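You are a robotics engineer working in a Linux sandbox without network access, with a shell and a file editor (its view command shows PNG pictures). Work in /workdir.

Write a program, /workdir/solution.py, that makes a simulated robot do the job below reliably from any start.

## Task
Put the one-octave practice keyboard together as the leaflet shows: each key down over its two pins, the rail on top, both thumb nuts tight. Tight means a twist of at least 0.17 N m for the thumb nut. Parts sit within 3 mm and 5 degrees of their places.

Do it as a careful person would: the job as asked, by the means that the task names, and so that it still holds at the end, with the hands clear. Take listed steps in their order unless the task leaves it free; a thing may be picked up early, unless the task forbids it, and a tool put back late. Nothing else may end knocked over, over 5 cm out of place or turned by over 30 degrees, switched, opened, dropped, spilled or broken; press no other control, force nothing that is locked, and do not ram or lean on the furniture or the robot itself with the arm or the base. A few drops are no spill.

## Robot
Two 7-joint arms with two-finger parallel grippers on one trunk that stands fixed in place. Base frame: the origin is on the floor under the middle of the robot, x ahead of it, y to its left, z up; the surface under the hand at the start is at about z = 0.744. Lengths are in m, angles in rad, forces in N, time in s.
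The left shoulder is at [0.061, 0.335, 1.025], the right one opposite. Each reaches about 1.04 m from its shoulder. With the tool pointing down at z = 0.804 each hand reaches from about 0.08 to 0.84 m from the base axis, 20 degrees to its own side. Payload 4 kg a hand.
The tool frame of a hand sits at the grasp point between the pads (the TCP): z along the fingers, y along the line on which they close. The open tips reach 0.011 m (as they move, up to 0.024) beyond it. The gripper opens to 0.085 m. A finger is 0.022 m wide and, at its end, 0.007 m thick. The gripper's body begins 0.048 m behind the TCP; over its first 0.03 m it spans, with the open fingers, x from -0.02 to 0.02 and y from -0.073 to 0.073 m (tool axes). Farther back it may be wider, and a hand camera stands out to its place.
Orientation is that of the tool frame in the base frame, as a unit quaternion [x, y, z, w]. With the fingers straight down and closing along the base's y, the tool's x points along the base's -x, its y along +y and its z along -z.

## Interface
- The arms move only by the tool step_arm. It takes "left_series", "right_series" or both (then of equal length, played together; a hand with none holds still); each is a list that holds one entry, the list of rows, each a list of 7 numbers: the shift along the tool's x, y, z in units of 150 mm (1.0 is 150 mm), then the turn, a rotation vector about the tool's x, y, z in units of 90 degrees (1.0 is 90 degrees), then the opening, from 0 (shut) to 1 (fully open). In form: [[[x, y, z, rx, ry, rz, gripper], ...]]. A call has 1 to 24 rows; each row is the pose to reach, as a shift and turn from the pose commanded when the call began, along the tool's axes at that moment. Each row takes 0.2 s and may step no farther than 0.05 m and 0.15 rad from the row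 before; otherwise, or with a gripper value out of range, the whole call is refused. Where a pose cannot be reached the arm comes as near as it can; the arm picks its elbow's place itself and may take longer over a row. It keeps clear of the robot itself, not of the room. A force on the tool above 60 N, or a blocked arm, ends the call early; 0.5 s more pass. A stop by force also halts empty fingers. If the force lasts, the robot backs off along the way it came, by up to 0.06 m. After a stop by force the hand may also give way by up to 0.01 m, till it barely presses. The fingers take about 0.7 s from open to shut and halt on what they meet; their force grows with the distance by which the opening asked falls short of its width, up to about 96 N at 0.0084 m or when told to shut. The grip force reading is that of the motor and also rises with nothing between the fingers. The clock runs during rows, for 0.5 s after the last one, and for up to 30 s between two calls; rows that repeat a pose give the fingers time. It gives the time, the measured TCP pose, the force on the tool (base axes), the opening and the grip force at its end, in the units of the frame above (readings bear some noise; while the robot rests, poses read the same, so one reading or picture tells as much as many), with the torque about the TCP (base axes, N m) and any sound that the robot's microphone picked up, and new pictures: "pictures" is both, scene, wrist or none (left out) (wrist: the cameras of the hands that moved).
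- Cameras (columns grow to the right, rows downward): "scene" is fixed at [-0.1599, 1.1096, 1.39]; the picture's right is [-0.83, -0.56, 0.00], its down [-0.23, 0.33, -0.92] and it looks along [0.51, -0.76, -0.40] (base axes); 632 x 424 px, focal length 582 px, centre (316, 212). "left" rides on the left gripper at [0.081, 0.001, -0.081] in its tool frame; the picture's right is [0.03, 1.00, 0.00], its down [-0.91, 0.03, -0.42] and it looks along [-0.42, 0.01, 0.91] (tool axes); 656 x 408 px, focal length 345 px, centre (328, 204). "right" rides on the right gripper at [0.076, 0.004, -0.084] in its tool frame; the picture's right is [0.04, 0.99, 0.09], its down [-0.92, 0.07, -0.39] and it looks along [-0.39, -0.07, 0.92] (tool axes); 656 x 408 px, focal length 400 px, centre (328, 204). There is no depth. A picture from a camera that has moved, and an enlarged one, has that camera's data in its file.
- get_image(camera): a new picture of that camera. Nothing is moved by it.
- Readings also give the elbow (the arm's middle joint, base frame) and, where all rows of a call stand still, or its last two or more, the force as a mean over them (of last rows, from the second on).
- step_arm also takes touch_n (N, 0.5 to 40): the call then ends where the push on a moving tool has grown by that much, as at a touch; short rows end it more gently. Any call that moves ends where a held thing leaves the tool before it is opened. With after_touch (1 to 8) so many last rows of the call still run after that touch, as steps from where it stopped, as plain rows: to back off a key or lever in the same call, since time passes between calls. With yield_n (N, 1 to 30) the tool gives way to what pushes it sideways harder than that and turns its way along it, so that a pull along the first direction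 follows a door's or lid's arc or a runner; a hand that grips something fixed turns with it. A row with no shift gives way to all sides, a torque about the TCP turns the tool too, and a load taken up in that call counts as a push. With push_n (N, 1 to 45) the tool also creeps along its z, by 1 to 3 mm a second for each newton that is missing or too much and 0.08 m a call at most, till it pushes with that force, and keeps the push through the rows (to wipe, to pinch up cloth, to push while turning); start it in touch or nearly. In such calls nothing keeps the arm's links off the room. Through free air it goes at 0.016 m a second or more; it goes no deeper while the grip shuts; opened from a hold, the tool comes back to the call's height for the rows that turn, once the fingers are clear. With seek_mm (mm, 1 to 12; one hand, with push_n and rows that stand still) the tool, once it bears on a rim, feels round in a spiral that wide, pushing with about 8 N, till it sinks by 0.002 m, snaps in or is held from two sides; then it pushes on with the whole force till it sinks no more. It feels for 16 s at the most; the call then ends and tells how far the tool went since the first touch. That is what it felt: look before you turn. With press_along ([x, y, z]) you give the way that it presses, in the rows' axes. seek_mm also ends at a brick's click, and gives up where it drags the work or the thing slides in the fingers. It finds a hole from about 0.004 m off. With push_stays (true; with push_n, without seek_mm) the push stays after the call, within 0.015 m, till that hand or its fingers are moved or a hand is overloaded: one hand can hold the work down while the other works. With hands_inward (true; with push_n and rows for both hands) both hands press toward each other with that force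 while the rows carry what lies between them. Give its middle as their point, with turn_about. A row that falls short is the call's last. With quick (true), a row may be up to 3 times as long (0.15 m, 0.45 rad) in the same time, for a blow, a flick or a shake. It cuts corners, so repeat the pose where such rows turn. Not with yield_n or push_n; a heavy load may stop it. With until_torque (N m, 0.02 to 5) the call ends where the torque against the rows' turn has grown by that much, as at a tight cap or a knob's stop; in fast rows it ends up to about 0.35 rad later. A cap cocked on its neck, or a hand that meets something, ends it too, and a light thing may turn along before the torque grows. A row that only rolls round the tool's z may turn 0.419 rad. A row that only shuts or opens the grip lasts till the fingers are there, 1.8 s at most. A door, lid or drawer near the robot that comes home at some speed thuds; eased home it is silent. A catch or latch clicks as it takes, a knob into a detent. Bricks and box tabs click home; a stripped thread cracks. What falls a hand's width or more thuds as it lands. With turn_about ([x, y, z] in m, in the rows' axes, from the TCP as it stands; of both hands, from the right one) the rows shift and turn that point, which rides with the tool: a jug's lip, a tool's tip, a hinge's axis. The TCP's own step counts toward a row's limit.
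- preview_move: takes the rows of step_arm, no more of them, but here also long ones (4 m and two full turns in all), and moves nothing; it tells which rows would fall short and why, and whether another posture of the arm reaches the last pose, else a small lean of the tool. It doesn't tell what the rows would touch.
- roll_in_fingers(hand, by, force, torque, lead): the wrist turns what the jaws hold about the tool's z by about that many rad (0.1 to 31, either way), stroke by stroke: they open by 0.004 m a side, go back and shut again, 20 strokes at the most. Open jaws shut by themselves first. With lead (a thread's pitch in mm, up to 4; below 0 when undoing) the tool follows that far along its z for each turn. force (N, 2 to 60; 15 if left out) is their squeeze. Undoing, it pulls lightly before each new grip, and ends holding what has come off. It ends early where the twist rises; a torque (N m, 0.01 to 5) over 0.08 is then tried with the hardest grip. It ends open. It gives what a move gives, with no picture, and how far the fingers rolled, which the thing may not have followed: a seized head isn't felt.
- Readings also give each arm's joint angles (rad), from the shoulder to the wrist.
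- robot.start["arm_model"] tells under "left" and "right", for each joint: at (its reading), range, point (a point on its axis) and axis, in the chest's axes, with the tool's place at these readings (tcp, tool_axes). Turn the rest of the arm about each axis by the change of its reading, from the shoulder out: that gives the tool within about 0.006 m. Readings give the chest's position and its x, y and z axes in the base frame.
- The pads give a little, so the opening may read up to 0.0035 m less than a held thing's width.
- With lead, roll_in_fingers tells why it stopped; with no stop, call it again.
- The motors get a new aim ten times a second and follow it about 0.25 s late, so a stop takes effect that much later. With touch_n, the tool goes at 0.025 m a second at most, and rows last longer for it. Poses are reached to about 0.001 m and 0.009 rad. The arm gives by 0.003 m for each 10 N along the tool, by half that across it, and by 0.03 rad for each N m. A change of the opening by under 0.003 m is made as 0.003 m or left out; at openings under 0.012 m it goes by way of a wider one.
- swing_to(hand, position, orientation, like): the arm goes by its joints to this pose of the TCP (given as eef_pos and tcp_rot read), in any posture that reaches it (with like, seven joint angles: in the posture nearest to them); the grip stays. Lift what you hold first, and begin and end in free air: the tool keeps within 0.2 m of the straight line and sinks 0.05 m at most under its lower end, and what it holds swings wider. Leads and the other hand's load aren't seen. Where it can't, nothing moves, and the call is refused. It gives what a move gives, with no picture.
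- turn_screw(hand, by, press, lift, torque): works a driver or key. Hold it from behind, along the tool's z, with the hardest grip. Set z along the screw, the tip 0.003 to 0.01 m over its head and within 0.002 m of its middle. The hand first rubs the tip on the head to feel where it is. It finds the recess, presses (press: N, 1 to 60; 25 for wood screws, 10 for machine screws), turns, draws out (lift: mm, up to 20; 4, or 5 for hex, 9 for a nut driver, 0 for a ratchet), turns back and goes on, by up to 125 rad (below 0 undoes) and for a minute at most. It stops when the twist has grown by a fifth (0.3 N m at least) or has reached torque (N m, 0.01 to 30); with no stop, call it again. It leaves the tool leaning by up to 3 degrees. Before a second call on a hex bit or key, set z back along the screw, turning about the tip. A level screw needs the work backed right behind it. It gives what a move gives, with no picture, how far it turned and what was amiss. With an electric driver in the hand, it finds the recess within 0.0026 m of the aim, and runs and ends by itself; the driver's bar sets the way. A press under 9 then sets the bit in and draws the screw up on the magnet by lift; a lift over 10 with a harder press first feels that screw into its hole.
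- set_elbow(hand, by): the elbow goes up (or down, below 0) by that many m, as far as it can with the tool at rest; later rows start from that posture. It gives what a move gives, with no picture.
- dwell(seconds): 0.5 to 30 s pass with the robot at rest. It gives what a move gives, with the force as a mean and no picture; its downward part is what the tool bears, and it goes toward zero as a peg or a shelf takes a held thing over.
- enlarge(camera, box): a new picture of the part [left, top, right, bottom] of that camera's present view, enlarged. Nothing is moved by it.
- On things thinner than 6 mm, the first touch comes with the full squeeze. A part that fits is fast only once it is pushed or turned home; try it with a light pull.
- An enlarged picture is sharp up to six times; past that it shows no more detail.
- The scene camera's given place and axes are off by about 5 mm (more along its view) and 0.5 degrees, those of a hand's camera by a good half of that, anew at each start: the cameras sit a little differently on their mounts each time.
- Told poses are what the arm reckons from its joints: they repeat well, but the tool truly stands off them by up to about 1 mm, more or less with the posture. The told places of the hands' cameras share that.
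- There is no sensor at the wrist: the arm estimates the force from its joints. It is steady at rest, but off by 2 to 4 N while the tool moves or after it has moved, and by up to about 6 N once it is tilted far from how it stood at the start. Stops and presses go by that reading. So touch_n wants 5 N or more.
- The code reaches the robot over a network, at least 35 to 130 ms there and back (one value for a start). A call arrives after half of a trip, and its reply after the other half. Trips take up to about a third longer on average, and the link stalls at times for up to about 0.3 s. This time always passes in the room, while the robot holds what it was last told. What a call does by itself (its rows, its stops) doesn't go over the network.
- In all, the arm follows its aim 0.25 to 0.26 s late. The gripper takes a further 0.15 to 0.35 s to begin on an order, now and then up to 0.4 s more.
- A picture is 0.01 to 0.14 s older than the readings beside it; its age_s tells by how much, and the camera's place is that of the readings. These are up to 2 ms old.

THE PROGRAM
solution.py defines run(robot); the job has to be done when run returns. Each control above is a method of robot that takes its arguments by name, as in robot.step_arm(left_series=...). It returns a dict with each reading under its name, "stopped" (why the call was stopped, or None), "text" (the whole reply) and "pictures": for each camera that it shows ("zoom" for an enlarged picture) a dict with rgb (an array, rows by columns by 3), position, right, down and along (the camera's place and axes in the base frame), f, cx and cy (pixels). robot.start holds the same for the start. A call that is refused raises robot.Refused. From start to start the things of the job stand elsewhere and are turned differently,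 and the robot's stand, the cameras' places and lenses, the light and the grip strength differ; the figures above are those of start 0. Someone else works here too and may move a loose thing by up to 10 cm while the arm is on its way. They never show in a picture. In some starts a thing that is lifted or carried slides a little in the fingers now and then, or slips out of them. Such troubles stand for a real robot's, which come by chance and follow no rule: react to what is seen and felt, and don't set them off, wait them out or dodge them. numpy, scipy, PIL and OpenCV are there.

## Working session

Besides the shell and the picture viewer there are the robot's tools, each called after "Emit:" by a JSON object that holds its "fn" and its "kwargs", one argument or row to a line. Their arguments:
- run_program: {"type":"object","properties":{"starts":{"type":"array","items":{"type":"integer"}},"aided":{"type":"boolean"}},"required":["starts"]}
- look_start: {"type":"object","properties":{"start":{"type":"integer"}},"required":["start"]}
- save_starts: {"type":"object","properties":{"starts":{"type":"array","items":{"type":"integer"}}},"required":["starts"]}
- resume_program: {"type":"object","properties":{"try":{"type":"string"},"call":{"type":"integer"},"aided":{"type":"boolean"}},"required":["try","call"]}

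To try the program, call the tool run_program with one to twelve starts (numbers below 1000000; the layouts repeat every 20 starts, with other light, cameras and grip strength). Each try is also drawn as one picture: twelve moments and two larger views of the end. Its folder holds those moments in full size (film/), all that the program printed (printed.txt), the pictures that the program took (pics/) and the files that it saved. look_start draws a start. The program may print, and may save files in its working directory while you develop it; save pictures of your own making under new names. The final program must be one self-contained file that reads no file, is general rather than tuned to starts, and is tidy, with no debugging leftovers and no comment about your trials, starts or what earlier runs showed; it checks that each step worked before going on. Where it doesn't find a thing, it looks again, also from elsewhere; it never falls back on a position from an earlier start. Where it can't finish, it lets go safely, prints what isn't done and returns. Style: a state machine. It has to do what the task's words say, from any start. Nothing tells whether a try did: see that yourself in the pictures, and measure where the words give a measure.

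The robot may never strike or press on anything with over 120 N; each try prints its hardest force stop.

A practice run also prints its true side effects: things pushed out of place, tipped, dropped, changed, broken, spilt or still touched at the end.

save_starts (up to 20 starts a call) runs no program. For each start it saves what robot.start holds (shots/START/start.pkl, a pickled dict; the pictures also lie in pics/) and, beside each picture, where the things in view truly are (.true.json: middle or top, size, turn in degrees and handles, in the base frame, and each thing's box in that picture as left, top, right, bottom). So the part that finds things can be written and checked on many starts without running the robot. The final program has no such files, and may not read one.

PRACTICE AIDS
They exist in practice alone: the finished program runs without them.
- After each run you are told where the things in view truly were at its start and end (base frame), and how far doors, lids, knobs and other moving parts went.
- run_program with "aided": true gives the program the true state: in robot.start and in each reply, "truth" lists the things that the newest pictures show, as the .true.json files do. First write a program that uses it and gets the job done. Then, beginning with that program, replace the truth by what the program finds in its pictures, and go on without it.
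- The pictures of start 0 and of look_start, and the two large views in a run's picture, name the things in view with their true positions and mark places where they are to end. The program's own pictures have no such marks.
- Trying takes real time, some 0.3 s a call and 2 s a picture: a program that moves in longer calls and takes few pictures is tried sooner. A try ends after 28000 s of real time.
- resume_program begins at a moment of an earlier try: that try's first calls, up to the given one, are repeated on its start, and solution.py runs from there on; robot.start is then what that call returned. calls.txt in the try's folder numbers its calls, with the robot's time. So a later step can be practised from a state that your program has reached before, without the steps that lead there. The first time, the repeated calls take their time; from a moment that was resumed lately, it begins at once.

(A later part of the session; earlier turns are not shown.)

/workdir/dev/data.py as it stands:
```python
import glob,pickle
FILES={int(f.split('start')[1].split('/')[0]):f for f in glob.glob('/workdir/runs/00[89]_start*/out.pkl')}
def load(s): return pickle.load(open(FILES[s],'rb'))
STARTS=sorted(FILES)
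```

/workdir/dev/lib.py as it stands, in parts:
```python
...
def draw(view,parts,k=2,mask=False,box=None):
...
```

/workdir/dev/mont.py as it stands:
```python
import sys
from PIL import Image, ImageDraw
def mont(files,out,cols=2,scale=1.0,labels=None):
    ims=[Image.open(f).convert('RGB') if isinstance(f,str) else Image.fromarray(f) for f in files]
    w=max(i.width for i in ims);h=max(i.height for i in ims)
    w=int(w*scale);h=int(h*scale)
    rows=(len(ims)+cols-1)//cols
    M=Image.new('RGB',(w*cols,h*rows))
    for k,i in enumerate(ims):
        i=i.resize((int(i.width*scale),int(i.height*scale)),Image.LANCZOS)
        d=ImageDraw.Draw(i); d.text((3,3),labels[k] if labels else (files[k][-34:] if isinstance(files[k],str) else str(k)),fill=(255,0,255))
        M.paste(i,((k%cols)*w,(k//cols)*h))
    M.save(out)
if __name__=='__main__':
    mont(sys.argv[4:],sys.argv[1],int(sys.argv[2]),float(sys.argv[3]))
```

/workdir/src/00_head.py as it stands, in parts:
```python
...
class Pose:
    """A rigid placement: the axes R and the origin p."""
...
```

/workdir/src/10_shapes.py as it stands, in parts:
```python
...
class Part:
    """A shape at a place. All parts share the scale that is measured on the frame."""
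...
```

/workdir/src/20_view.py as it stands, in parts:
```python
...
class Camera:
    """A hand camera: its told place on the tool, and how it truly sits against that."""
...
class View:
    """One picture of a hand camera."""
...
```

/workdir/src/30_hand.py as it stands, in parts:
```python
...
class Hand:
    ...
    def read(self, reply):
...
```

Emit:
{"fn": "run_program", "kwargs": {
  "starts": [3,11]
}}

```text
start 3: the program ran to its end; ended at 466 s after 166 calls; force stops 1, the hardest at 66 N; side effects: keys sharp0 was dropped, not set down; picture: runs/010_start3/film.png
truly, at the start (base frame, m): keyboard frame middle [0.43, 0.097, 0.771], turned -94.0 degrees; white key middle [0.532, 0.56, 0.748], turned -94.0 degrees; white key middle [0.443, 0.44, 0.763], turned -89.0 degrees; white key middle [0.447, 0.241, 0.763], turned 97.0 degrees; white key middle [0.454, 0.289, 0.763], turned -90.0 degrees; white key middle [0.439, 0.482, 0.763], turned 95.0 degrees; white key middle [0.454, 0.376, 0.763], turned 90.0 degrees; white key middle [0.454, 0.332, 0.763], turned 90.0 degrees; black key middle [0.456, -0.087, 0.764], turned 95.0 degrees; black key middle [0.46, -0.129, 0.764], turned 95.0 degrees; black key middle [0.457, -0.257, 0.764], turned -80.0 degrees; black key middle [0.466, -0.212, 0.764], turned 95.0 degrees; black key middle [0.441, -0.313, 0.761], turned 112.0 degrees; key rail middle [0.369, -0.182, 0.759], turned 2.0 degrees; thumb nut middle [0.377, -0.391, 0.743], turned 78.0 degrees; thumb nut middle [0.539, -0.339, 0.75], turned -99.0 degrees
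truly, at the end (base frame, m): keyboard frame middle [0.435, 0.087, 0.771], turned -100.0 degrees; white key middle [0.45, 0.153, 0.773], turned -100.0 degrees; white key middle [0.446, 0.13, 0.772], turned -100.0 degrees; white key middle [0.447, 0.241, 0.763], turned 97.0 degrees; white key middle [0.454, 0.289, 0.763], turned -90.0 degrees; white key middle [0.439, 0.482, 0.763], turned 95.0 degrees; white key middle [0.454, 0.376, 0.763], turned 90.0 degrees; white key middle [0.454, 0.332, 0.763], turned 90.0 degrees; black key middle [0.447, 0.083, 0.796], turned 78.0 degrees; black key middle [0.46, -0.129, 0.764], turned 95.0 degrees; black key middle [0.457, -0.257, 0.764], turned -80.0 degrees; black key middle [0.466, -0.212, 0.764], turned 95.0 degrees; black key middle [0.441, -0.313, 0.761], turned 112.0 degrees; key rail middle [0.363, 0.148, 0.782], turned 18.0 degrees; thumb nut middle [0.377, -0.391, 0.743], turned 78.0 degrees; orange t-shirt middle [0.527, -0.594, 0.771], its own corners (two of the hem, then the upper outer ends) [[0.482, -0.598, 0.739], [0.522, -0.606, 0.737], [0.572, -0.667, 0.737], [0.51, -0.491, 0.737]], the middle of its top edge [0.581, -0.581, 0.742], 20% lying open
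 0.0, 0.0], [0.0, 1.0, 0.0], [0.0, 0.0, 1.0]]
stops so far: 1, the hardest at 66 N
fingers rolled: 12.566
strokes: 5
   roll t 392.1 F [-0.9 -1.7 -1.8] T [0.32, -0.17, 0.07] gap 0.0328 0.0 stop None [   -3.36    -1.73    -9.94    22.45    -7.25 -2803.16] []
time_s: 444.4
left_eef_pos: [0.3609, 0.5494, 1.0819]
left_tcp_rot: [1.0, 0.0, -0.003, -0.002]
left_contact_force: [1.7, 1.2, 0.1]
left_mean force: [1.75, 1.09, 0.13]
left_ft_torque: [-0.16, 0.47, -0.09]
left_finger_gap: 0.0176
left_finger_force: 0.0
left_joint angles: [-0.688, 0.152, -0.07, 1.576, 0.017, 1.415, 0.614]
left_elbow: [0.1049, 0.374, 1.441]
right_eef_pos: [0.4205, 0.0042, 0.8248]
right_tcp_rot: [0.978, 0.207, -0.003, 0.001]
right_contact_force: [0.9, -2.4, 1.3]
right_mean force: [0.81, -2.28, 1.33]
right_ft_torque: [0.29, -0.01, 0.26]
right_finger_gap: 0.0328
right_finger_force: 0.1
right_joint angles: [0.698, 0.686, -0.072, 1.646, 0.061, 0.817, -0.38]
right_elbow: [0.2669, -0.1629, 1.351]
chest position: [0.0001, 0.0, 1.0246]
chest axes: [[1.0, 0.0, 0.0], [0.0, 1.0, 0.0], [0.0, 0.0, 1.0]]
stops so far: 1, the hardest at 66 N
fingers rolled: 6.964
strokes: 5
stopped: the twist at the wrist rose to the torque asked for
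   roll t 444.4 F [ 0.9 -2.4  1.3] T [0.29, -0.01, 0.26] gap 0.0328 0.1 stop the twist at the wrist rose to the torque asked for [ -2.86  -2.13  -9.64   4.08  24.52 488.64] []
time_s: 458.5
left_eef_pos: [0.3609, 0.5494, 1.0819]
left_tcp_rot: [1.0, 0.0, -0.003, -0.002]
left_contact_force: [1.8, 1.1, 0.2]
left_mean force: [1.73, 1.12, 0.16]
left_ft_torque: [-0.15, 0.47, -0.08]
left_finger_gap: 0.0176
left_finger_force: 0.1
left_joint angles: [-0.688, 0.152, -0.07, 1.576, 0.017, 1.415, 0.614]
left_elbow: [0.1049, 0.374, 1.441]
right_eef_pos: [0.4205, 0.0042, 0.825]
right_tcp_rot: [0.994, 0.113, -0.003, 0.0]
right_contact_force: [-0.9, -0.2, -0.3]
right_mean force: [-0.81, -0.19, -0.34]
right_ft_torque: [0.04, -0.21, 0.03]
right_finger_gap: 0.0348
right_finger_force: 0.2
right_joint angles: [0.73, 0.682, -0.021, 1.648, 0.016, 0.815, -0.531]
right_elbow: [0.2608, -0.1567, 1.3509]
chest position: [0.0001, 0.0, 1.0246]
chest axes: [[1.0, 0.0, 0.0], [0.0, 1.0, 0.0], [0.0, 0.0, 1.0]]
stops so far: 1, the hardest at 66 N
fingers rolled: 0.035
strokes: 2
stopped: the twist at the wrist rose to the torque asked for
   roll t 458.5 F [-0.9 -0.2 -0.3] T [0.04, -0.21, 0.03] gap 0.0348 0.2 stop the twist at the wrist rose to the torque asked for [ -2.86  -2.13  -9.44   7.77  23.65 297.9 ] []

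start 11: the program ran to its end; ended at 319 s after 168 calls; force stops 0; side effects: none; picture: runs/010_start11/film.png
truly, at the start (base frame, m): keyboard frame middle [0.413, 0.108, 0.769], turned -87.0 degrees; white key middle [0.404, 0.487, 0.761], turned 96.0 degrees; white key middle [0.398, 0.35, 0.761], turned 93.0 degrees; white key middle [0.391, 0.526, 0.761], turned 96.0 degrees; white key middle [0.394, 0.314, 0.761], turned -87.0 degrees; white key middle [0.386, 0.426, 0.761], turned -86.0 degrees; white key middle [0.414, 0.388, 0.761], turned 96.0 degrees; white key middle [0.407, 0.255, 0.761], turned 91.0 degrees; black key middle [0.432, -0.073, 0.762], turned -87.0 degrees; black key middle [0.424, -0.116, 0.762], turned 93.0 degrees; black key middle [0.42, -0.16, 0.762], turned -90.0 degrees; black key middle [0.448, -0.191, 0.762], turned 92.0 degrees; black key middle [0.444, -0.233, 0.762], turned -93.0 degrees; key rail middle [0.412, -0.284, 0.757], turned 2.0 degrees; thumb nut middle [0.439, -0.434, 0.74], turned -56.0 degrees; thumb nut middle [0.528, -0.321, 0.747], turned 50.0 degrees
truly, at the end (base frame, m): keyboard frame middle [0.413, 0.108, 0.769], turned -87.0 degrees; white key middle [0.413, 0.178, 0.771], turned -87.0 degrees; white key middle [0.415, 0.154, 0.771], turned -87.0 degrees; white key middle [0.391, 0.526, 0.761], turned 96.0 degrees; white key middle [0.394, 0.314, 0.761], turned -87.0 degrees; white key middle [0.386, 0.426, 0.761], turned -86.0 degrees; white key middle [0.414, 0.388, 0.761], turned 96.0 degrees; white key middle [0.407, 0.255, 0.761], turned 91.0 degrees; black key middle [0.432, -0.073, 0.762], turned -87.0 degrees; black key middle [0.424, -0.116, 0.762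], turned 93.0 degrees; black key middle [0.42, -0.16, 0.762], turned -90.0 degrees; black key middle [0.437, 0.169, 0.772], turned -87.0 degrees; black key middle [0.444, -0.233, 0.762], turned -93.0 degrees; key rail middle [0.411, 0.109, 0.784], turned -87.0 degrees; thumb nut middle [0.439, -0.434, 0.74], turned -56.0 degrees; orange t-shirt middle [0.525, -0.567, 0.767], its own corners (two of the hem, then the upper outer ends) [[0.479, -0.574, 0.735], [0.52, -0.579, 0.733], [0.573, -0.637, 0.733], [0.5, -0.466, 0.733]], the middle of its top edge [0.577, -0.551, 0.739], 20% lying open
658, -0.246, 0.827, -0.164]
right_elbow: [0.2161, -0.1138, 1.3498]
chest position: [0.0, -0.0, 1.0247]
chest axes: [[1.0, 0.0, 0.0], [0.0, 1.0, 0.0], [0.0, 0.0, 1.0]]
fingers rolled: 0.0
strokes: 0
stopped: the jaws are shut, and hold nothing
   roll t 304.0 F [-0.9 -2.5  1.6] T [0.21, -0.12, 0.19] gap 0.0 75.0 stop the jaws are shut, and hold nothing [ -1.48   0.27  -4.24  -6.96   1.11 350.75] []
time_s: 307.9
left_eef_pos: [0.3616, 0.5506, 1.0806]
left_tcp_rot: [1.0, -0.002, -0.002, -0.001]
left_contact_force: [-0.7, -0.7, -1.1]
left_mean force: [-0.65, -0.65, -1.15]
left_ft_torque: [0.1, -0.07, -0.15]
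left_finger_gap: 0.018
left_finger_force: 0.1
left_joint angles: [1.489, -0.648, 1.403, 1.607, 0.641, 1.644, -0.07]
left_elbow: [0.05, 0.5789, 1.364]
right_eef_pos: [0.4144, 0.0155, 0.8298]
right_tcp_rot: [0.98, 0.199, 0.006, 0.001]
right_contact_force: [-0.9, -2.3, 1.9]
right_mean force: [-0.9, -2.41, 1.82]
right_ft_torque: [0.19, -0.12, 0.18]
right_finger_gap: 0.0
right_finger_force: 74.8
right_joint angles: [0.967, 0.682, 0.302, 1.658, -0.244, 0.827, -0.164]
right_elbow: [0.2161, -0.1138, 1.3498]
chest position: [0.0, -0.0, 1.0247]
chest axes: [[1.0, 0.0, 0.0], [0.0, 1.0, 0.0], [0.0, 0.0, 1.0]]
fingers rolled: 0.0
strokes: 0
stopped: the jaws are shut, and hold nothing
   roll t 307.9 F [-0.9 -2.3  1.9] T [0.19, -0.12, 0.18] gap 0.0 74.8 stop the jaws are shut, and hold nothing [ -1.48   0.27  -4.24  -6.96   1.11 350.75] []
time_s: 311.5
left_eef_pos: [0.3616, 0.5506, 1.0806]
left_tcp_rot: [1.0, -0.002, -0.002, -0.001]
left_contact_force: [-0.6, -0.7, -1.1]
left_mean force: [-0.65, -0.7, -1.18]
left_ft_torque: [0.11, -0.06, -0.15]
left_finger_gap: 0.018
left_finger_force: 0.1
left_joint angles: [1.489, -0.648, 1.403, 1.607, 0.641, 1.644, -0.07]
left_elbow: [0.05, 0.5789, 1.364]
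right_eef_pos: [0.4144, 0.0155, 0.8298]
right_tcp_rot: [0.98, 0.199, 0.006, 0.001]
right_contact_force: [-0.9, -2.6, 1.8]
right_mean force: [-0.9, -2.46, 1.8]
right_ft_torque: [0.23, -0.12, 0.18]
right_finger_gap: 0.0
right_finger_force: 74.5
right_joint angles: [0.967, 0.682, 0.302, 1.658, -0.244, 0.827, -0.164]
right_elbow: [0.2161, -0.1138, 1.3498]
chest position: [0.0, -0.0, 1.0247]
chest axes: [[1.0, 0.0, 0.0], [0.0, 1.0, 0.0], [0.0, 0.0, 1.0]]
fingers rolled: 0.0
strokes: 0
stopped: the jaws are shut, and hold nothing
   roll t 311.5 F [-0.9 -2.6  1.8] T [0.23, -0.12, 0.18] gap 0.0 74.5 stop the jaws are shut, and hold nothing [ -1.48   0.27  -4.24  -6.96   1.11 350.75] []
```

```bash
cd /workdir && for s in 3 11; do grep -v -E '^(left_|right_|chest|time_s|stops so)' runs/010_start$s/printed.txt | cut -c1-190; done
```

```text
[('C', np.float64(0.88)), ('E', np.float64(0.85)), ('A', np.float64(0.84)), ('F', np.float64(0.79)), ('G', np.float64(0.79)), ('D', np.float64(0.79)), ('B', np.float64(0.78)), ('black', np.f
C hover [  0.36   0.14   0.59 -16.58   0.37  -0.57] 0.93 0.93
   down t 105.0 F [1.1 0.  0.4] T [0.21, 0.26, -0.06] gap 0.024 0.1 stop None [-0.04  0.2   0.37 -2.08 -1.92 -2.82] []
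   shut t 107.2 F [1.2 0.  0.4] T [0.22, 0.29, -0.06] gap 0.012 42.4 stop None [-0.04  0.2   0.17 -2.08 -1.92 -2.82] []
   align err [-0.79  0.18 -0.5   1.15  4.47  0.24] key [ 0.09  0.9  -0.09  6.52 -2.01 -2.68] 0.88 frame [ 0.43  0.38  0.16  0.43 -0.13 -1.49] 0.85
   align err [ 0.   -0.03 -0.23  3.11 -1.28 -0.93] key [ 0.43  0.09  0.06  4.31 -1.33 -0.44] 0.88 frame [ 0.42  0.56  0.41  0.74  0.09 -1.91] 0.86
   align err [ 0.26  0.36 -0.31 -2.9  -2.49 -0.95] key [-0.16  0.04  0.29  0.58  1.1   1.03] 0.9 frame [ 0.43  0.63  0.21  1.01  0.22 -1.64] 0.86
   held [-34.37  -0.71  32.22] [10.27  2.07  0.75]
   above t 118.9 F [-0.4  0.7 -1.7] T [-0.05, -0.04, -0.05] gap 0.0116 41.9 stop None [-0.16 -0.05 36.05 -2.58 -1.53 -0.19] []
   seat t 120.7 F [ 0.6 -1.7 -0.1] T [0.35, 0.31, 0.0] gap 0.0116 42.3 stop None [ 0.04 -0.35 10.75  1.48  0.34 -0.19] []
   open t 123.0 F [ 0.4 -1.5  0. ] T [0.36, 0.32, 0.0] gap 0.0176 0.4 stop None  []
   check [ 0.68  0.    1.19 -7.17 -4.23 -1.49] 0.78 0.61
D hover [ 0.43  0.38  0.39 -4.79 -0.5  -0.32] 0.89 0.89
   down t 137.6 F [ 0.6 -1.3  1.2] T [0.17, 0.14, -0.06] gap 0.0236 0.0 stop None [0.03 0.18 0.34 1.97 4.02 0.11] []
   shut t 139.8 F [ 0.8 -1.3  1.1] T [0.18, 0.16, -0.06] gap 0.0116 48.0 stop None [-0.17  0.08  0.24  1.97  4.02  0.11] []
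   align err [ 0.79 -0.33  0.93  0.62  4.79  1.36] key [-0.12  0.43 -0.01  6.7  -4.47  0.79] 0.87 frame [ 0.28  0.1  -0.01  0.12 -0.46 -1.76] 0.84
   align err [-0.19  0.59 -0.06 -1.15 -8.99 -4.09] key [ 0.23  0.26  0.1   5.86  1.45 -1.01] 0.87 frame [ 0.49  0.33  0.05  0.07 -0.76 -1.89] 0.85
   align err [-0.22  0.09 -0.09 -1.11 -2.96  4.97] key [-0.01  0.13 -0.34  3.43  1.24 -1.4 ] 0.85 frame [ 0.55  0.28 -0.25  0.02 -1.14 -2.05] 0.85
   held [-34.38  -0.77  32.91] [16.37 -0.8  -1.75]
   above t 150.6 F [ 0.3 -0.8 -1. ] T [0.15, 0.16, -0.01] gap 0.0116 48.3 stop None [-0.23  0.02 35.12  0.84 12.72  3.62] []
   seat t 152.5 F [0.5 0.8 0.6] T [-0.03, 0.18, -0.08] gap 0.0116 47.8 stop None [ 0.37  0.22  7.32 -3.82 -7.21 -4.22] []
   open t 154.9 F [0.5 0.3 0.8] T [-0.04, 0.17, -0.1] gap 0.0176 0.0 stop None  []
   check [ 0.69 -0.17  1.17 -7.06  2.72 -0.24] 0.8 0.69
black hover [ 0.39 -0.05 -0.23  8.12  0.13  0.66] 0.9 0.0
   down t 173.4 F [ 0.1 -1.6  1.1] T [0.13, 0.11, 0.41] gap 0.0236 0.1 stop None [-0.59  0.33 -0.54 -7.99 -0.33 -1.25] []
   shut t 175.6 F [ 0.5 -1.   1.9] T [0.13, -0.15, 0.13] gap 0.0116 51.5 stop None [-0.59  0.63  0.76 -7.99 -0.33 -1.25] []
SHORT right [0.49 0.15 0.9 ] [-0.   -0.   -0.   -0.   -0.    0.01] ['stopped in row 24 (right hand): the held thing left the tool; the commanded pose is now the measured one']
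   align err [-0.43  0.3   0.22 -1.35 -1.87  4.6 ] key [ 0.17 -0.3  -0.68  2.66  3.92 -1.2 ] 0.52 frame [ 0.4  -0.41 -0.04  0.08 -0.27  1.62] 0.7
   align err [-0.03  0.32  0.32  1.24  2.34 -0.23] key [ 0.2  -0.64 -0.66  3.82  4.09  6.23] 0.5 frame [ 0.41 -0.31 -0.15  0.07 -0.36  1.14] 0.7
   align err [ 0.59 -0.43 -0.49  0.82 -1.21 -3.62] key [-0.58  0.14 -0.45  1.78  1.67  0.83] 0.5 frame [ 0.56 -0.42 -0.15  0.05 -0.44  0.85] 0.69
   held [-35.24   1.26  35.01] [-23.78   8.5    6.93]
   above t 189.5 F [-0.4  0.1 -0.7] T [-0.01, -0.01, 0.39] gap 0.006 0.0 stop None [-0.08 -0.2  35.21  0.63  0.63 -2.52] []
   seat t 191.3 F [-0.7 -0.7 -0.2] T [0.24, -0.17, 0.14] gap 0.006 0.0 stop None [ 0.12 -0.1   7.11  0.7   2.62 -2.5 ] []
   open t 193.9 F [-0.7 -0.8 -0.2] T [0.25, -0.17, 0.15] gap 0.018 0.1 stop None  []
   check [-0.53  0.73  1.59 -7.62 -1.89 -1.17] 0.29 0.17
rail hover [-0.03  0.04  0.35 -0.5   0.62  0.39] 0.87 0.87
   down t 215.5 F [-1.1 -0.2  2.4] T [-0.03, -0.24, 0.27] gap 0.026 0.1 stop None [ 0.12 -0.3   0.02 -4.66 -3.32 -5.74] []
   shut t 217.8 F [-1.2 -0.6  2.1] T [0.03, -0.25, 0.23] gap 0.0144 52.8 stop None [ 0.12 -0.3   0.22 -4.66 -3.32 -5.74] []
   align err [-0.2  -0.65 -0.13 -1.52 -0.63 -4.4 ] key [ 0.36 -0.21  0.27 -2.16  0.68 -2.2 ] 0.8 frame [ 0.2  -0.39  0.04 -0.05 -1.05 -1.01] 0.79
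   align err [ 0.03 -0.13  0.27 -0.84  0.99  2.9 ] key [ 0.19 -0.07 -0.14 -1.05  0.4  -1.58] 0.8 frame [ 0.41 -0.37  0.16  0.06 -1.73 -0.93] 0.77
   align err [ 0.33  0.53 -0.04 -2.    2.06  1.24] key [ 0.2  -0.1  -0.05  1.24  0.23 -0.14] 0.76 frame [ 0.25 -0.54 -0.29  0.21 -1.71 -0.94] 0.76
   held [-24.15  -0.17  32.02] [-6.53 -5.31  1.22]
   above t 235.0 F [-1.8  0.3  1.7] T [-0.1, -0.33, 0.13] gap 0.0144 52.1 stop None [-0.81  0.18 30.11  4.56 -3.57  1.12] []
SHORT right [0.43 0.07 0.81] [-0.    0.    0.02  0.   -0.    0.  ] ["stopped in row 4 (right hand): the force on the tool changed by as much as was asked; the commanded pose now lies on the 
   seat t 236.5 F [-1.9 -0.4  1.8] T [-0.03, -0.21, 0.14] gap 0.0144 52.6 stop stopped in row 4 (right hand): the force on the tool changed by as much as was asked; the commanded pose now li
   open t 238.9 F [-0.4 -1.4 -0.4] T [0.26, -0.11, 0.2] gap 0.02 0.0 stop None  []
   check [ 0.34 -0.22  0.    2.32  1.22 -3.8 ] 0.33 0.21
nut hover [-1.06 -0.43 -0.29  8.98  1.87 -1.33] 0.88 0.88
   down t 250.9 F [-1.1 -1.4  0.9] T [0.17, -0.34, 0.12] gap 0.0348 0.1 stop None [-0.2  -0.53  0.44  0.07  2.   -5.27] []
   shut t 253.1 F [-1.  -1.4  0.6] T [0.16, -0.26, 0.14] gap 0.0236 48.4 stop None [-0.1  -0.63  0.44  0.    0.   -5.27] []
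SHORT right [0.42 0.01 0.85] [ 0.   -0.    0.01  0.01 -0.01  0.01] []
   align err [ 2.7  -0.7   4.8   4.79 -7.04  4.71] key [ 0.03 -0.6  -0.05  1.2   3.41  0.03] 0.81 frame [ 0.44 -0.44  0.25 -0.31 -0.15 -0.44] 0.73
SHORT right [0.42 0.01 0.84] [ 0.   -0.    0.01  0.   -0.01 -0.01] []
   align err [  3.53  -0.65  12.78   4.06 -11.47  -6.8 ] key [-0.51 -0.18  0.33 -1.33  8.22  0.01] 0.78 frame [ 0.28 -0.64  0.47 -0.6  -0.32 -1.08] 0.74
SHORT right [0.42 0.01 0.84] [ 0.   -0.    0.01  0.01 -0.01 -0.  ] []
   align err [ 3.71 -0.34  9.06  8.89 -5.28 -2.1 ] key [-0.4   0.32  0.42  0.27  1.47  0.01] 0.47 frame [ 0.37 -0.64  0.28 -0.8  -0.39 -0.77] 0.75
   held [-0.84 -0.35 28.27] [ 8.03 15.55  5.33]
SHORT right [0.42 0.01 0.84] [ 0.   -0.    0.01  0.01  0.   -0.  ] ['stops so far: 1, the hardest at 66 N', 'stopped in row 1 (right hand): the force on the tool passed its limit at 66 N (th
   above t 265.1 F [ 0.7 -0.6  0.4] T [-0.04, -0.05, 0.25] gap 0.0236 45.8 stop stopped in row 1 (right hand): the force on the tool passed its limit at 66 N (the readings are from after the
   seat t 266.5 F [-0.1 -1.2 -0.6] T [0.1, -0.08, 0.25] gap 0.0236 46.6 stop None [ 0.24  0.67 -6.24 -2.58 -1.31 -0.52] []
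fingers rolled: 15.359
strokes: 6
   roll t 331.2 F [-0.5  0.1 -1. ] T [0.09, -0.23, 0.05] gap 0.0348 0.2 stop None [    0.24    -0.13    -7.94    30.34   -24.49 -2796.97] []
fingers rolled: 12.566
strokes: 5
   roll t 392.1 F [-0.9 -1.7 -1.8] T [0.32, -0.17, 0.07] gap 0.0328 0.0 stop None [   -3.36    -1.73    -9.94    22.45    -7.25 -2803.16] []
fingers rolled: 6.964
strokes: 5
stopped: the twist at the wrist rose to the torque asked for
   roll t 444.4 F [ 0.9 -2.4  1.3] T [0.29, -0.01, 0.26] gap 0.0328 0.1 stop the twist at the wrist rose to the torque asked for [ -2.86  -2.13  -9.64   4.08  24.52 488.64] []
fingers rolled: 0.035
strokes: 2
stopped: the twist at the wrist rose to the torque asked for
   roll t 458.5 F [-0.9 -0.2 -0.3] T [0.04, -0.21, 0.03] gap 0.0348 0.2 stop the twist at the wrist rose to the torque asked for [ -2.86  -2.13  -9.44   7.77  23.65 297.9 ] []
[('A', np.float64(0.88)), ('E', np.float64(0.87)), ('G', np.float64(0.87)), ('B', np.float64(0.87)), ('C', np.float64(0.86)), ('F', np.float64(0.86)), ('D', np.float64(0.83)), ('black', np.f
C hover [ 0.12  0.27  0.    0.28 -2.82 -0.28] 0.94 0.94
   down t 111.2 F [-0.3 -0.8  1.2] T [0.19, 0.01, -0.01] gap 0.0244 0.1 stop None [0.34 0.64 0.18 3.68 6.2  5.73] []
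   shut t 113.6 F [-0.2 -1.   1.5] T [0.21, 0.05, -0.01] gap 0.0124 46.3 stop None [0.34 0.54 0.48 3.68 6.2  5.73] []
   align err [-0.08  0.9  -0.08  6.01 -3.77 -1.86] key [ 0.48 -0.6   0.11  2.96 -6.14  4.66] 0.92 frame [ 0.6   0.02 -0.22  0.41 -0.45 -1.51] 0.87
   align err [ 0.8   0.11 -0.38 -1.84  8.3  -3.71] key [-0.15 -0.16  0.15  0.59 -2.66  1.98] 0.92 frame [ 0.91  0.17  0.11  0.77 -0.79 -0.83] 0.89
   align err [ 0.22 -0.25  0.51 -1.39 -4.02 -0.4 ] key [-0.08  0.26 -0.29  0.12 -0.18 -2.19] 0.92 frame [ 0.93  0.39  0.08  1.02 -1.15 -0.8 ] 0.89
   held [-35.5   -0.22  33.13] [ 4.16 -0.06 -1.25]
   above t 128.5 F [-0.8 -1.2 -0.1] T [0.14, -0.13, -0.08] gap 0.012 46.4 stop None [-0.56 -0.18 36.01 -1.52 -3.84 -2.63] []
   seat t 130.1 F [-0.4 -1.4  0.6] T [0.3, -0.02, 0.0] gap 0.012 46.5 stop None [-0.36  0.12 11.01 -1.72  4.16  5.36] []
   open t 132.8 F [-0.5 -1.4  1. ] T [0.3, -0.03, 0.0] gap 0.018 0.6 stop None  []
   check [0.58 0.03 1.42 1.08 1.17 4.91] 0.84 0.65
D hover [ 0.55  0.44 -0.16 -0.62 -3.12  0.41] 0.94 0.94
   down t 151.9 F [ 0.  -0.2  0.7] T [0.01, 0.08, 0.07] gap 0.024 0.1 stop None [-0.32 -0.01 -0.31  7.86  6.18 -5.26] []
   shut t 153.9 F [ 0.1 -0.3  1.1] T [0.05, 0.12, 0.07] gap 0.012 48.8 stop None [-0.32 -0.01 -0.21  5.86  6.13 -3.26] []
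   align err [ 0.18  0.62  0.32 -2.72 -0.22  1.08] key [ 0.18  0.2   0.02  4.88 -3.71 -5.87] 0.92 frame [ 0.67  0.22 -0.1  -0.06 -0.21 -2.6 ] 0.86
   align err [-0.13 -0.79  0.08  2.22 -3.73 -4.2 ] key [ 0.28  0.26 -0.26  1.68 -1.19  1.93] 0.92 frame [ 0.89  0.48 -0.12  0.03 -0.69 -2.66] 0.88
   align err [-0.29  0.44 -0.54  3.61  3.57 -0.25] key [ 0.02  0.08  0.35  0.78  0.68 -2.26] 0.92 frame [ 0.98  0.5   0.11  0.43 -1.49 -1.8 ] 0.9
   held [-35.92  -0.6   32.32] [13.39  4.17 -2.99]
   above t 169.0 F [-0.5  0.1 -0.1] T [0.11, 0.03, -0.11] gap 0.012 49.0 stop None [ 0.05 -0.12 37.09 -4.02  4.89  2.6 ] []
   seat t 170.8 F [-0.4 -2.5  0.1] T [0.38, 0.14, 0.06] gap 0.012 49.2 stop None [ 0.45  0.38  7.09  0.19 -3.02  0.66] []
   open t 173.4 F [-0.5 -2.4  0.4] T [0.37, 0.13, 0.06] gap 0.018 0.1 stop None  []
   check [ 1.15  0.27  1.27 -0.58  1.46  1.16] 0.84 0.66
black hover [  0.59  -0.47   0.12 -11.13  -1.4   -0.27] 0.95 0.95
   down t 192.6 F [-1.2 -0.2  1.7] T [0.02, -0.34, 0.07] gap 0.024 0.0 stop None [-0.32  0.15  1.04 -4.06  3.94 -2.62] []
   shut t 194.7 F [-1.8 -0.1  1.2] T [-0.02, -0.42, 0.07] gap 0.012 46.0 stop None [-0.42  0.15  1.04 -4.06  3.94  1.38] []
   align err [ 0.05 -0.1   0.56 -0.14 -1.22  0.41] key [ 0.02 -0.11  0.49  2.06 -6.17  1.97] 0.91 frame [-0.2  -0.42 -0.3   0.67 -0.57 -1.17] 0.86
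   align err [-0.37 -0.62 -0.29  1.01  3.17  1.54] key [ 0.58 -0.15 -0.03 -0.63 -2.11  2.8 ] 0.91 frame [ 0.08 -0.57 -0.61  0.86 -0.57 -1.91] 0.88
   align err [-0.39  0.34 -0.04  0.22 -0.95 -2.91] key [ 0.03  0.11 -0.04 -2.12  0.66 -0.8 ] 0.91 frame [ 0.   -0.61 -0.8   0.96 -0.51 -2.6 ] 0.88
   held [-35.8   -0.13  33.37] [ 1.7  -1.86  2.56]
   above t 209.8 F [-2.2  0.3  0.9] T [-0.05, -0.18, 0.01] gap 0.012 46.0 stop None [-0.01 -0.33 36.16 -2.04  1.65 -3.03] []
   seat t 211.6 F [-1.4 -1.8  2.7] T [0.23, -0.16, 0.15] gap 0.012 46.1 stop None [ 0.79  0.27  8.86  0.01 -0.31  4.97] []
   open t 214.4 F [-2.  -1.2  5.1] T [0.2, -0.2, 0.12] gap 0.018 0.5 stop None  []
   check [ 0.08 -0.77  0.62 -1.12  3.78  1.52] 0.76 0.36
rail hover [ 0.06 -0.18  0.51  2.03 -0.97  0.5 ] 0.88 0.88
   down t 231.1 F [-1.5 -1.7  0.8] T [0.21, -0.19, 0.04] gap 0.0272 0.1 stop None [-0.18 -0.2   0.44  4.09 -5.93  2.16] []
   shut t 233.3 F [-2.2 -1.   0.5] T [0.13, -0.33, 0.01] gap 0.0148 57.9 stop None [-0.28 -0.4   0.24  4.09 -5.93  2.16] []
   align err [ 0.03 -0.89 -0.37  0.24  0.71 -5.08] key [-0.16 -0.06  0.19 -4.54 -0.64  0.71] 0.77 frame [-0.02 -0.42 -0.25 -0.35 -1.11  0.38] 0.83
   align err [ 0.37 -0.4  -0.1  -5.41  2.56  3.71] key [-0.23 -0.07 -0.15 -5.42 -1.01  0.33] 0.76 frame [-0.16 -0.55 -0.2  -0.58 -1.56  1.  ] 0.82
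   align err [ 0.06  0.44  0.45 -2.11  2.22 -5.05] key [ 0.07 -0.14 -0.07 -5.6  -0.71  0.33] 0.79 frame [-0.09 -0.52 -0.08 -0.64 -2.    0.28] 0.83
   held [-25.31   0.01  32.45] [-2.16 -7.45 -0.78]
   above t 245.2 F [-1.6 -0.8  0.2] T [-0.01, -0.19, 0.08] gap 0.0148 58.0 stop None [-0.2   0.03 31.17  0.82  2.12  4.49] []
   seat t 247.2 F [-2.   1.9  5.2] T [-0.53, -0.15, -0.05] gap 0.0148 57.5 stop None [-0.4   0.13  0.47 -3.24 -5.04  1.63] []
   open t 249.9 F [-2.9  2.3  2.1] T [-0.36, -0.14, 0.09] gap 0.0204 0.1 stop None  []
   check [-0.23  0.06 -0.37  4.58 -0.4   2.96] 0.84 0.73
nut hover [-1.22 -0.18 -0.09 -2.8   2.23 -0.3 ] 0.86 0.86
   down t 261.4 F [-1.8 -0.2  1.2] T [-0.04, -0.24, 0.01] gap 0.0356 0.1 stop None [ 0.55 -0.75 -0.21 -0.05  2.    0.12] []
   shut t 263.7 F [-1.3  0.2  1.7] T [-0.11, -0.19, -0.01] gap 0.0244 55.8 stop None [ 0.45 -0.35 -0.21 -0.05  2.    0.12] []
   align err [ 0.46 -0.29  0.9   2.43  1.34  1.7 ] key [-0.43 -0.3  -0.4  -0.9   3.19  0.01] 0.81 frame [-0.44 -0.6  -0.25 -0.75 -0.91  0.95] 0.89
   align err [-0.83  0.17 -0.5   2.28  5.44  0.75] key [ 0.24  0.1   0.03 -0.63  4.61  0.02] 0.81 frame [-0.08 -0.74  0.04 -1.71 -1.09  1.19] 0.92
   align err [-0.03 -0.06  0.75 -4.95 -7.96  2.44] key [-0.17 -0.09 -0.16  0.17  3.45 -0.02] 0.83 frame [-0.29 -0.69 -0.06 -2.07 -1.41  1.55] 0.88
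   held [-0.82 -0.03 29.33] [-3.53 11.67 -0.14]
   above t 275.4 F [-0.2 -1.6  1.1] T [0.17, -0.13, 0.01] gap 0.0244 55.0 stop None [ 0.02 -0.33  1.36  3.47  2.02 -3.86] []
   seat t 276.4 F [-2.7 -1.7 10. ] T [-0.02, -0.12, -0.03] gap 0.0244 55.3 stop None [ 0.62  0.67 -1.44 -2.54  1.87 -1.9 ] []
fingers rolled: 2.793
strokes: 2
stopped: the grip shut on nothing
   roll t 299.9 F [-0.8 -2.4  1.8] T [0.2, -0.1, 0.19] gap 0.0 74.8 stop the grip shut on nothing [ -1.48   0.27  -4.24  -6.96   1.11 350.75] []
fingers rolled: 0.0
strokes: 0
stopped: the jaws are shut, and hold nothing
   roll t 304.0 F [-0.9 -2.5  1.6] T [0.21, -0.12, 0.19] gap 0.0 75.0 stop the jaws are shut, and hold nothing [ -1.48   0.27  -4.24  -6.96   1.11 350.75] []
fingers rolled: 0.0
strokes: 0
stopped: the jaws are shut, and hold nothing
   roll t 307.9 F [-0.9 -2.3  1.9] T [0.19, -0.12, 0.18] gap 0.0 74.8 stop the jaws are shut, and hold nothing [ -1.48   0.27  -4.24  -6.96   1.11 350.75] []
fingers rolled: 0.0
strokes: 0
stopped: the jaws are shut, and hold nothing
   roll t 311.5 F [-0.9 -2.6  1.8] T [0.23, -0.12, 0.18] gap 0.0 74.5 stop the jaws are shut, and hold nothing [ -1.48   0.27  -4.24  -6.96   1.11 350.75] []
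```

View /workdir/runs/010_start11/film.png

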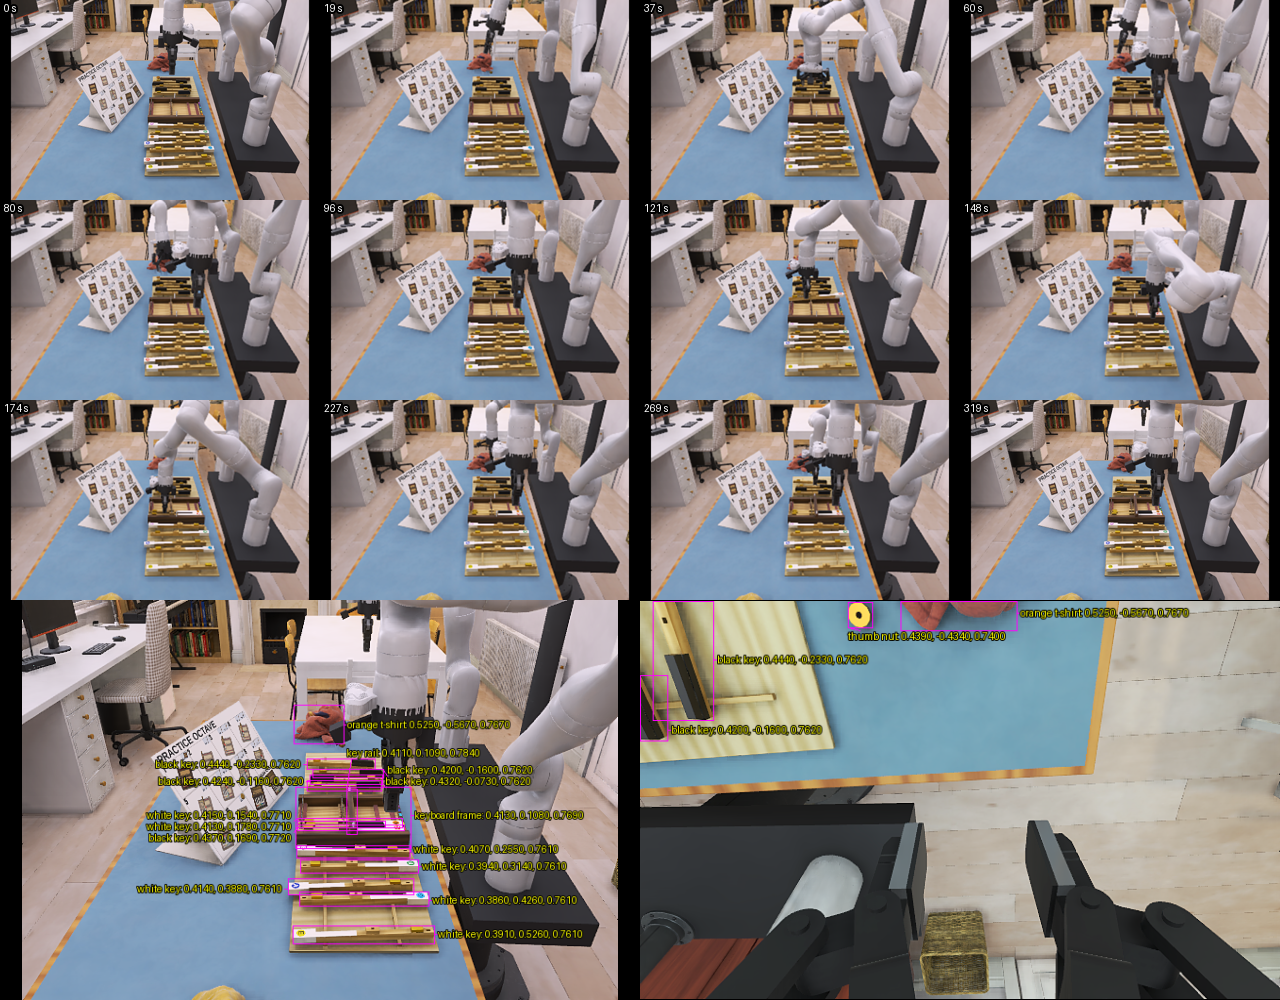

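```bash
cd /workdir && cat >> dev/lib.py <<'EOF'
def runlog(path):
    d=pickle.load(open('/workdir/runs/'+path+'/out.pkl','rb'));cams={}
    for n,(m,e) in d['cams'].items(): cams[n]=Camera(Pose(*m));cams[n].error=Pose(*e)
    V=[]
    for e in d['log']:
        v=View(e['pic'],cams[e['hand']],e['gap']);v.tag=e['tag'];v.hand=e['hand'];v.rgb=e['pic']['rgb'];v.truth=e.get('truth')
        v.parts=[Part(n,Pose(R,p),k) for n,R,p,k in e['parts']];V.append(v)
    return V
EOF
cat > dev/show.py <<'EOF'
exec(open('/workdir/dev/lib.py').read())
V=runlog(sys.argv[1])
if len(sys.argv)==2: print([(i,v.tag) for i,v in enumerate(V)])
else:
    I=[int(a) for a in sys.argv[4:]];k=float(sys.argv[3])
    mont([draw(V[i],V[i].parts,k) for i in I],'/workdir/pics/a.png',int(sys.argv[2]),labels=['%d %s'%(i,V[i].tag) for i in I])
EOF
python dev/show.py 010_start11; python dev/show.py 010_start11 3 1 16 19 22 30 33 36 40 43 44 47 48 49; tail -22 runs/010_start11/calls.txt | cut -c1-200; ls runs/010_start3/film; grep -n -B3 -A3 "left the tool" runs/010_start3/calls.txt | cut -c1-200
```

```text
[(0, 'look'), (1, 'look'), (2, 'look'), (3, 'look'), (4, 'look'), (5, 'look'), (6, 'look'), (7, 'look'), (8, 'look'), (9, 'look'), (10, 'look'), (11, 'look'), (12, 'look'), (13, 'look'), (14, 'look'), (15, 'look'), (16, 'hover'), (17, 'align'), (18, 'align'), (19, 'align'), (20, 'seat'), (21, 'open'), (22, 'check'), (23, 'hover'), (24, 'align'), (25, 'align'), (26, 'align'), (27, 'seat'), (28, 'open'), (29, 'check'), (30, 'hover'), (31, 'align'), (32, 'align'), (33, 'align'), (34, 'seat'), (35, 'open'), (36, 'check'), (37, 'hover'), (38, 'align'), (39, 'align'), (40, 'align'), (41, 'seat'), (42, 'open'), (43, 'check'), (44, 'hover'), (45, 'align'), (46, 'align'), (47, 'align'), (48, 'seat'), (49, 'roll'),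 (50, 'roll'), (51, 'roll'), (52, 'roll')]
147 263.7 s step_arm
148 266.2 s step_arm
149 269.1 s step_arm
150 270.3 s step_arm
151 271.1 s step_arm
152 272.0 s step_arm
153 272.8 s step_arm
154 273.7 s step_arm
155 274.5 s step_arm
156 275.4 s step_arm
157 276.4 s step_arm
158 277.2 s step_arm
159 299.9 s roll_in_fingers
160 301.3 s step_arm
161 304.0 s roll_in_fingers
162 305.4 s step_arm
163 307.9 s roll_in_fingers
164 309.1 s step_arm
165 311.5 s roll_in_fingers
166 312.9 s step_arm
167 314.5 s step_arm
168 318.6 s step_arm
00_0s.png
01_18s.png
02_36s.png
03_64s.png
04_82s.png
05_107s.png
06_127s.png
07_152s.png
08_183s.png
09_229s.png
10_331s.png
11_466s.png
```

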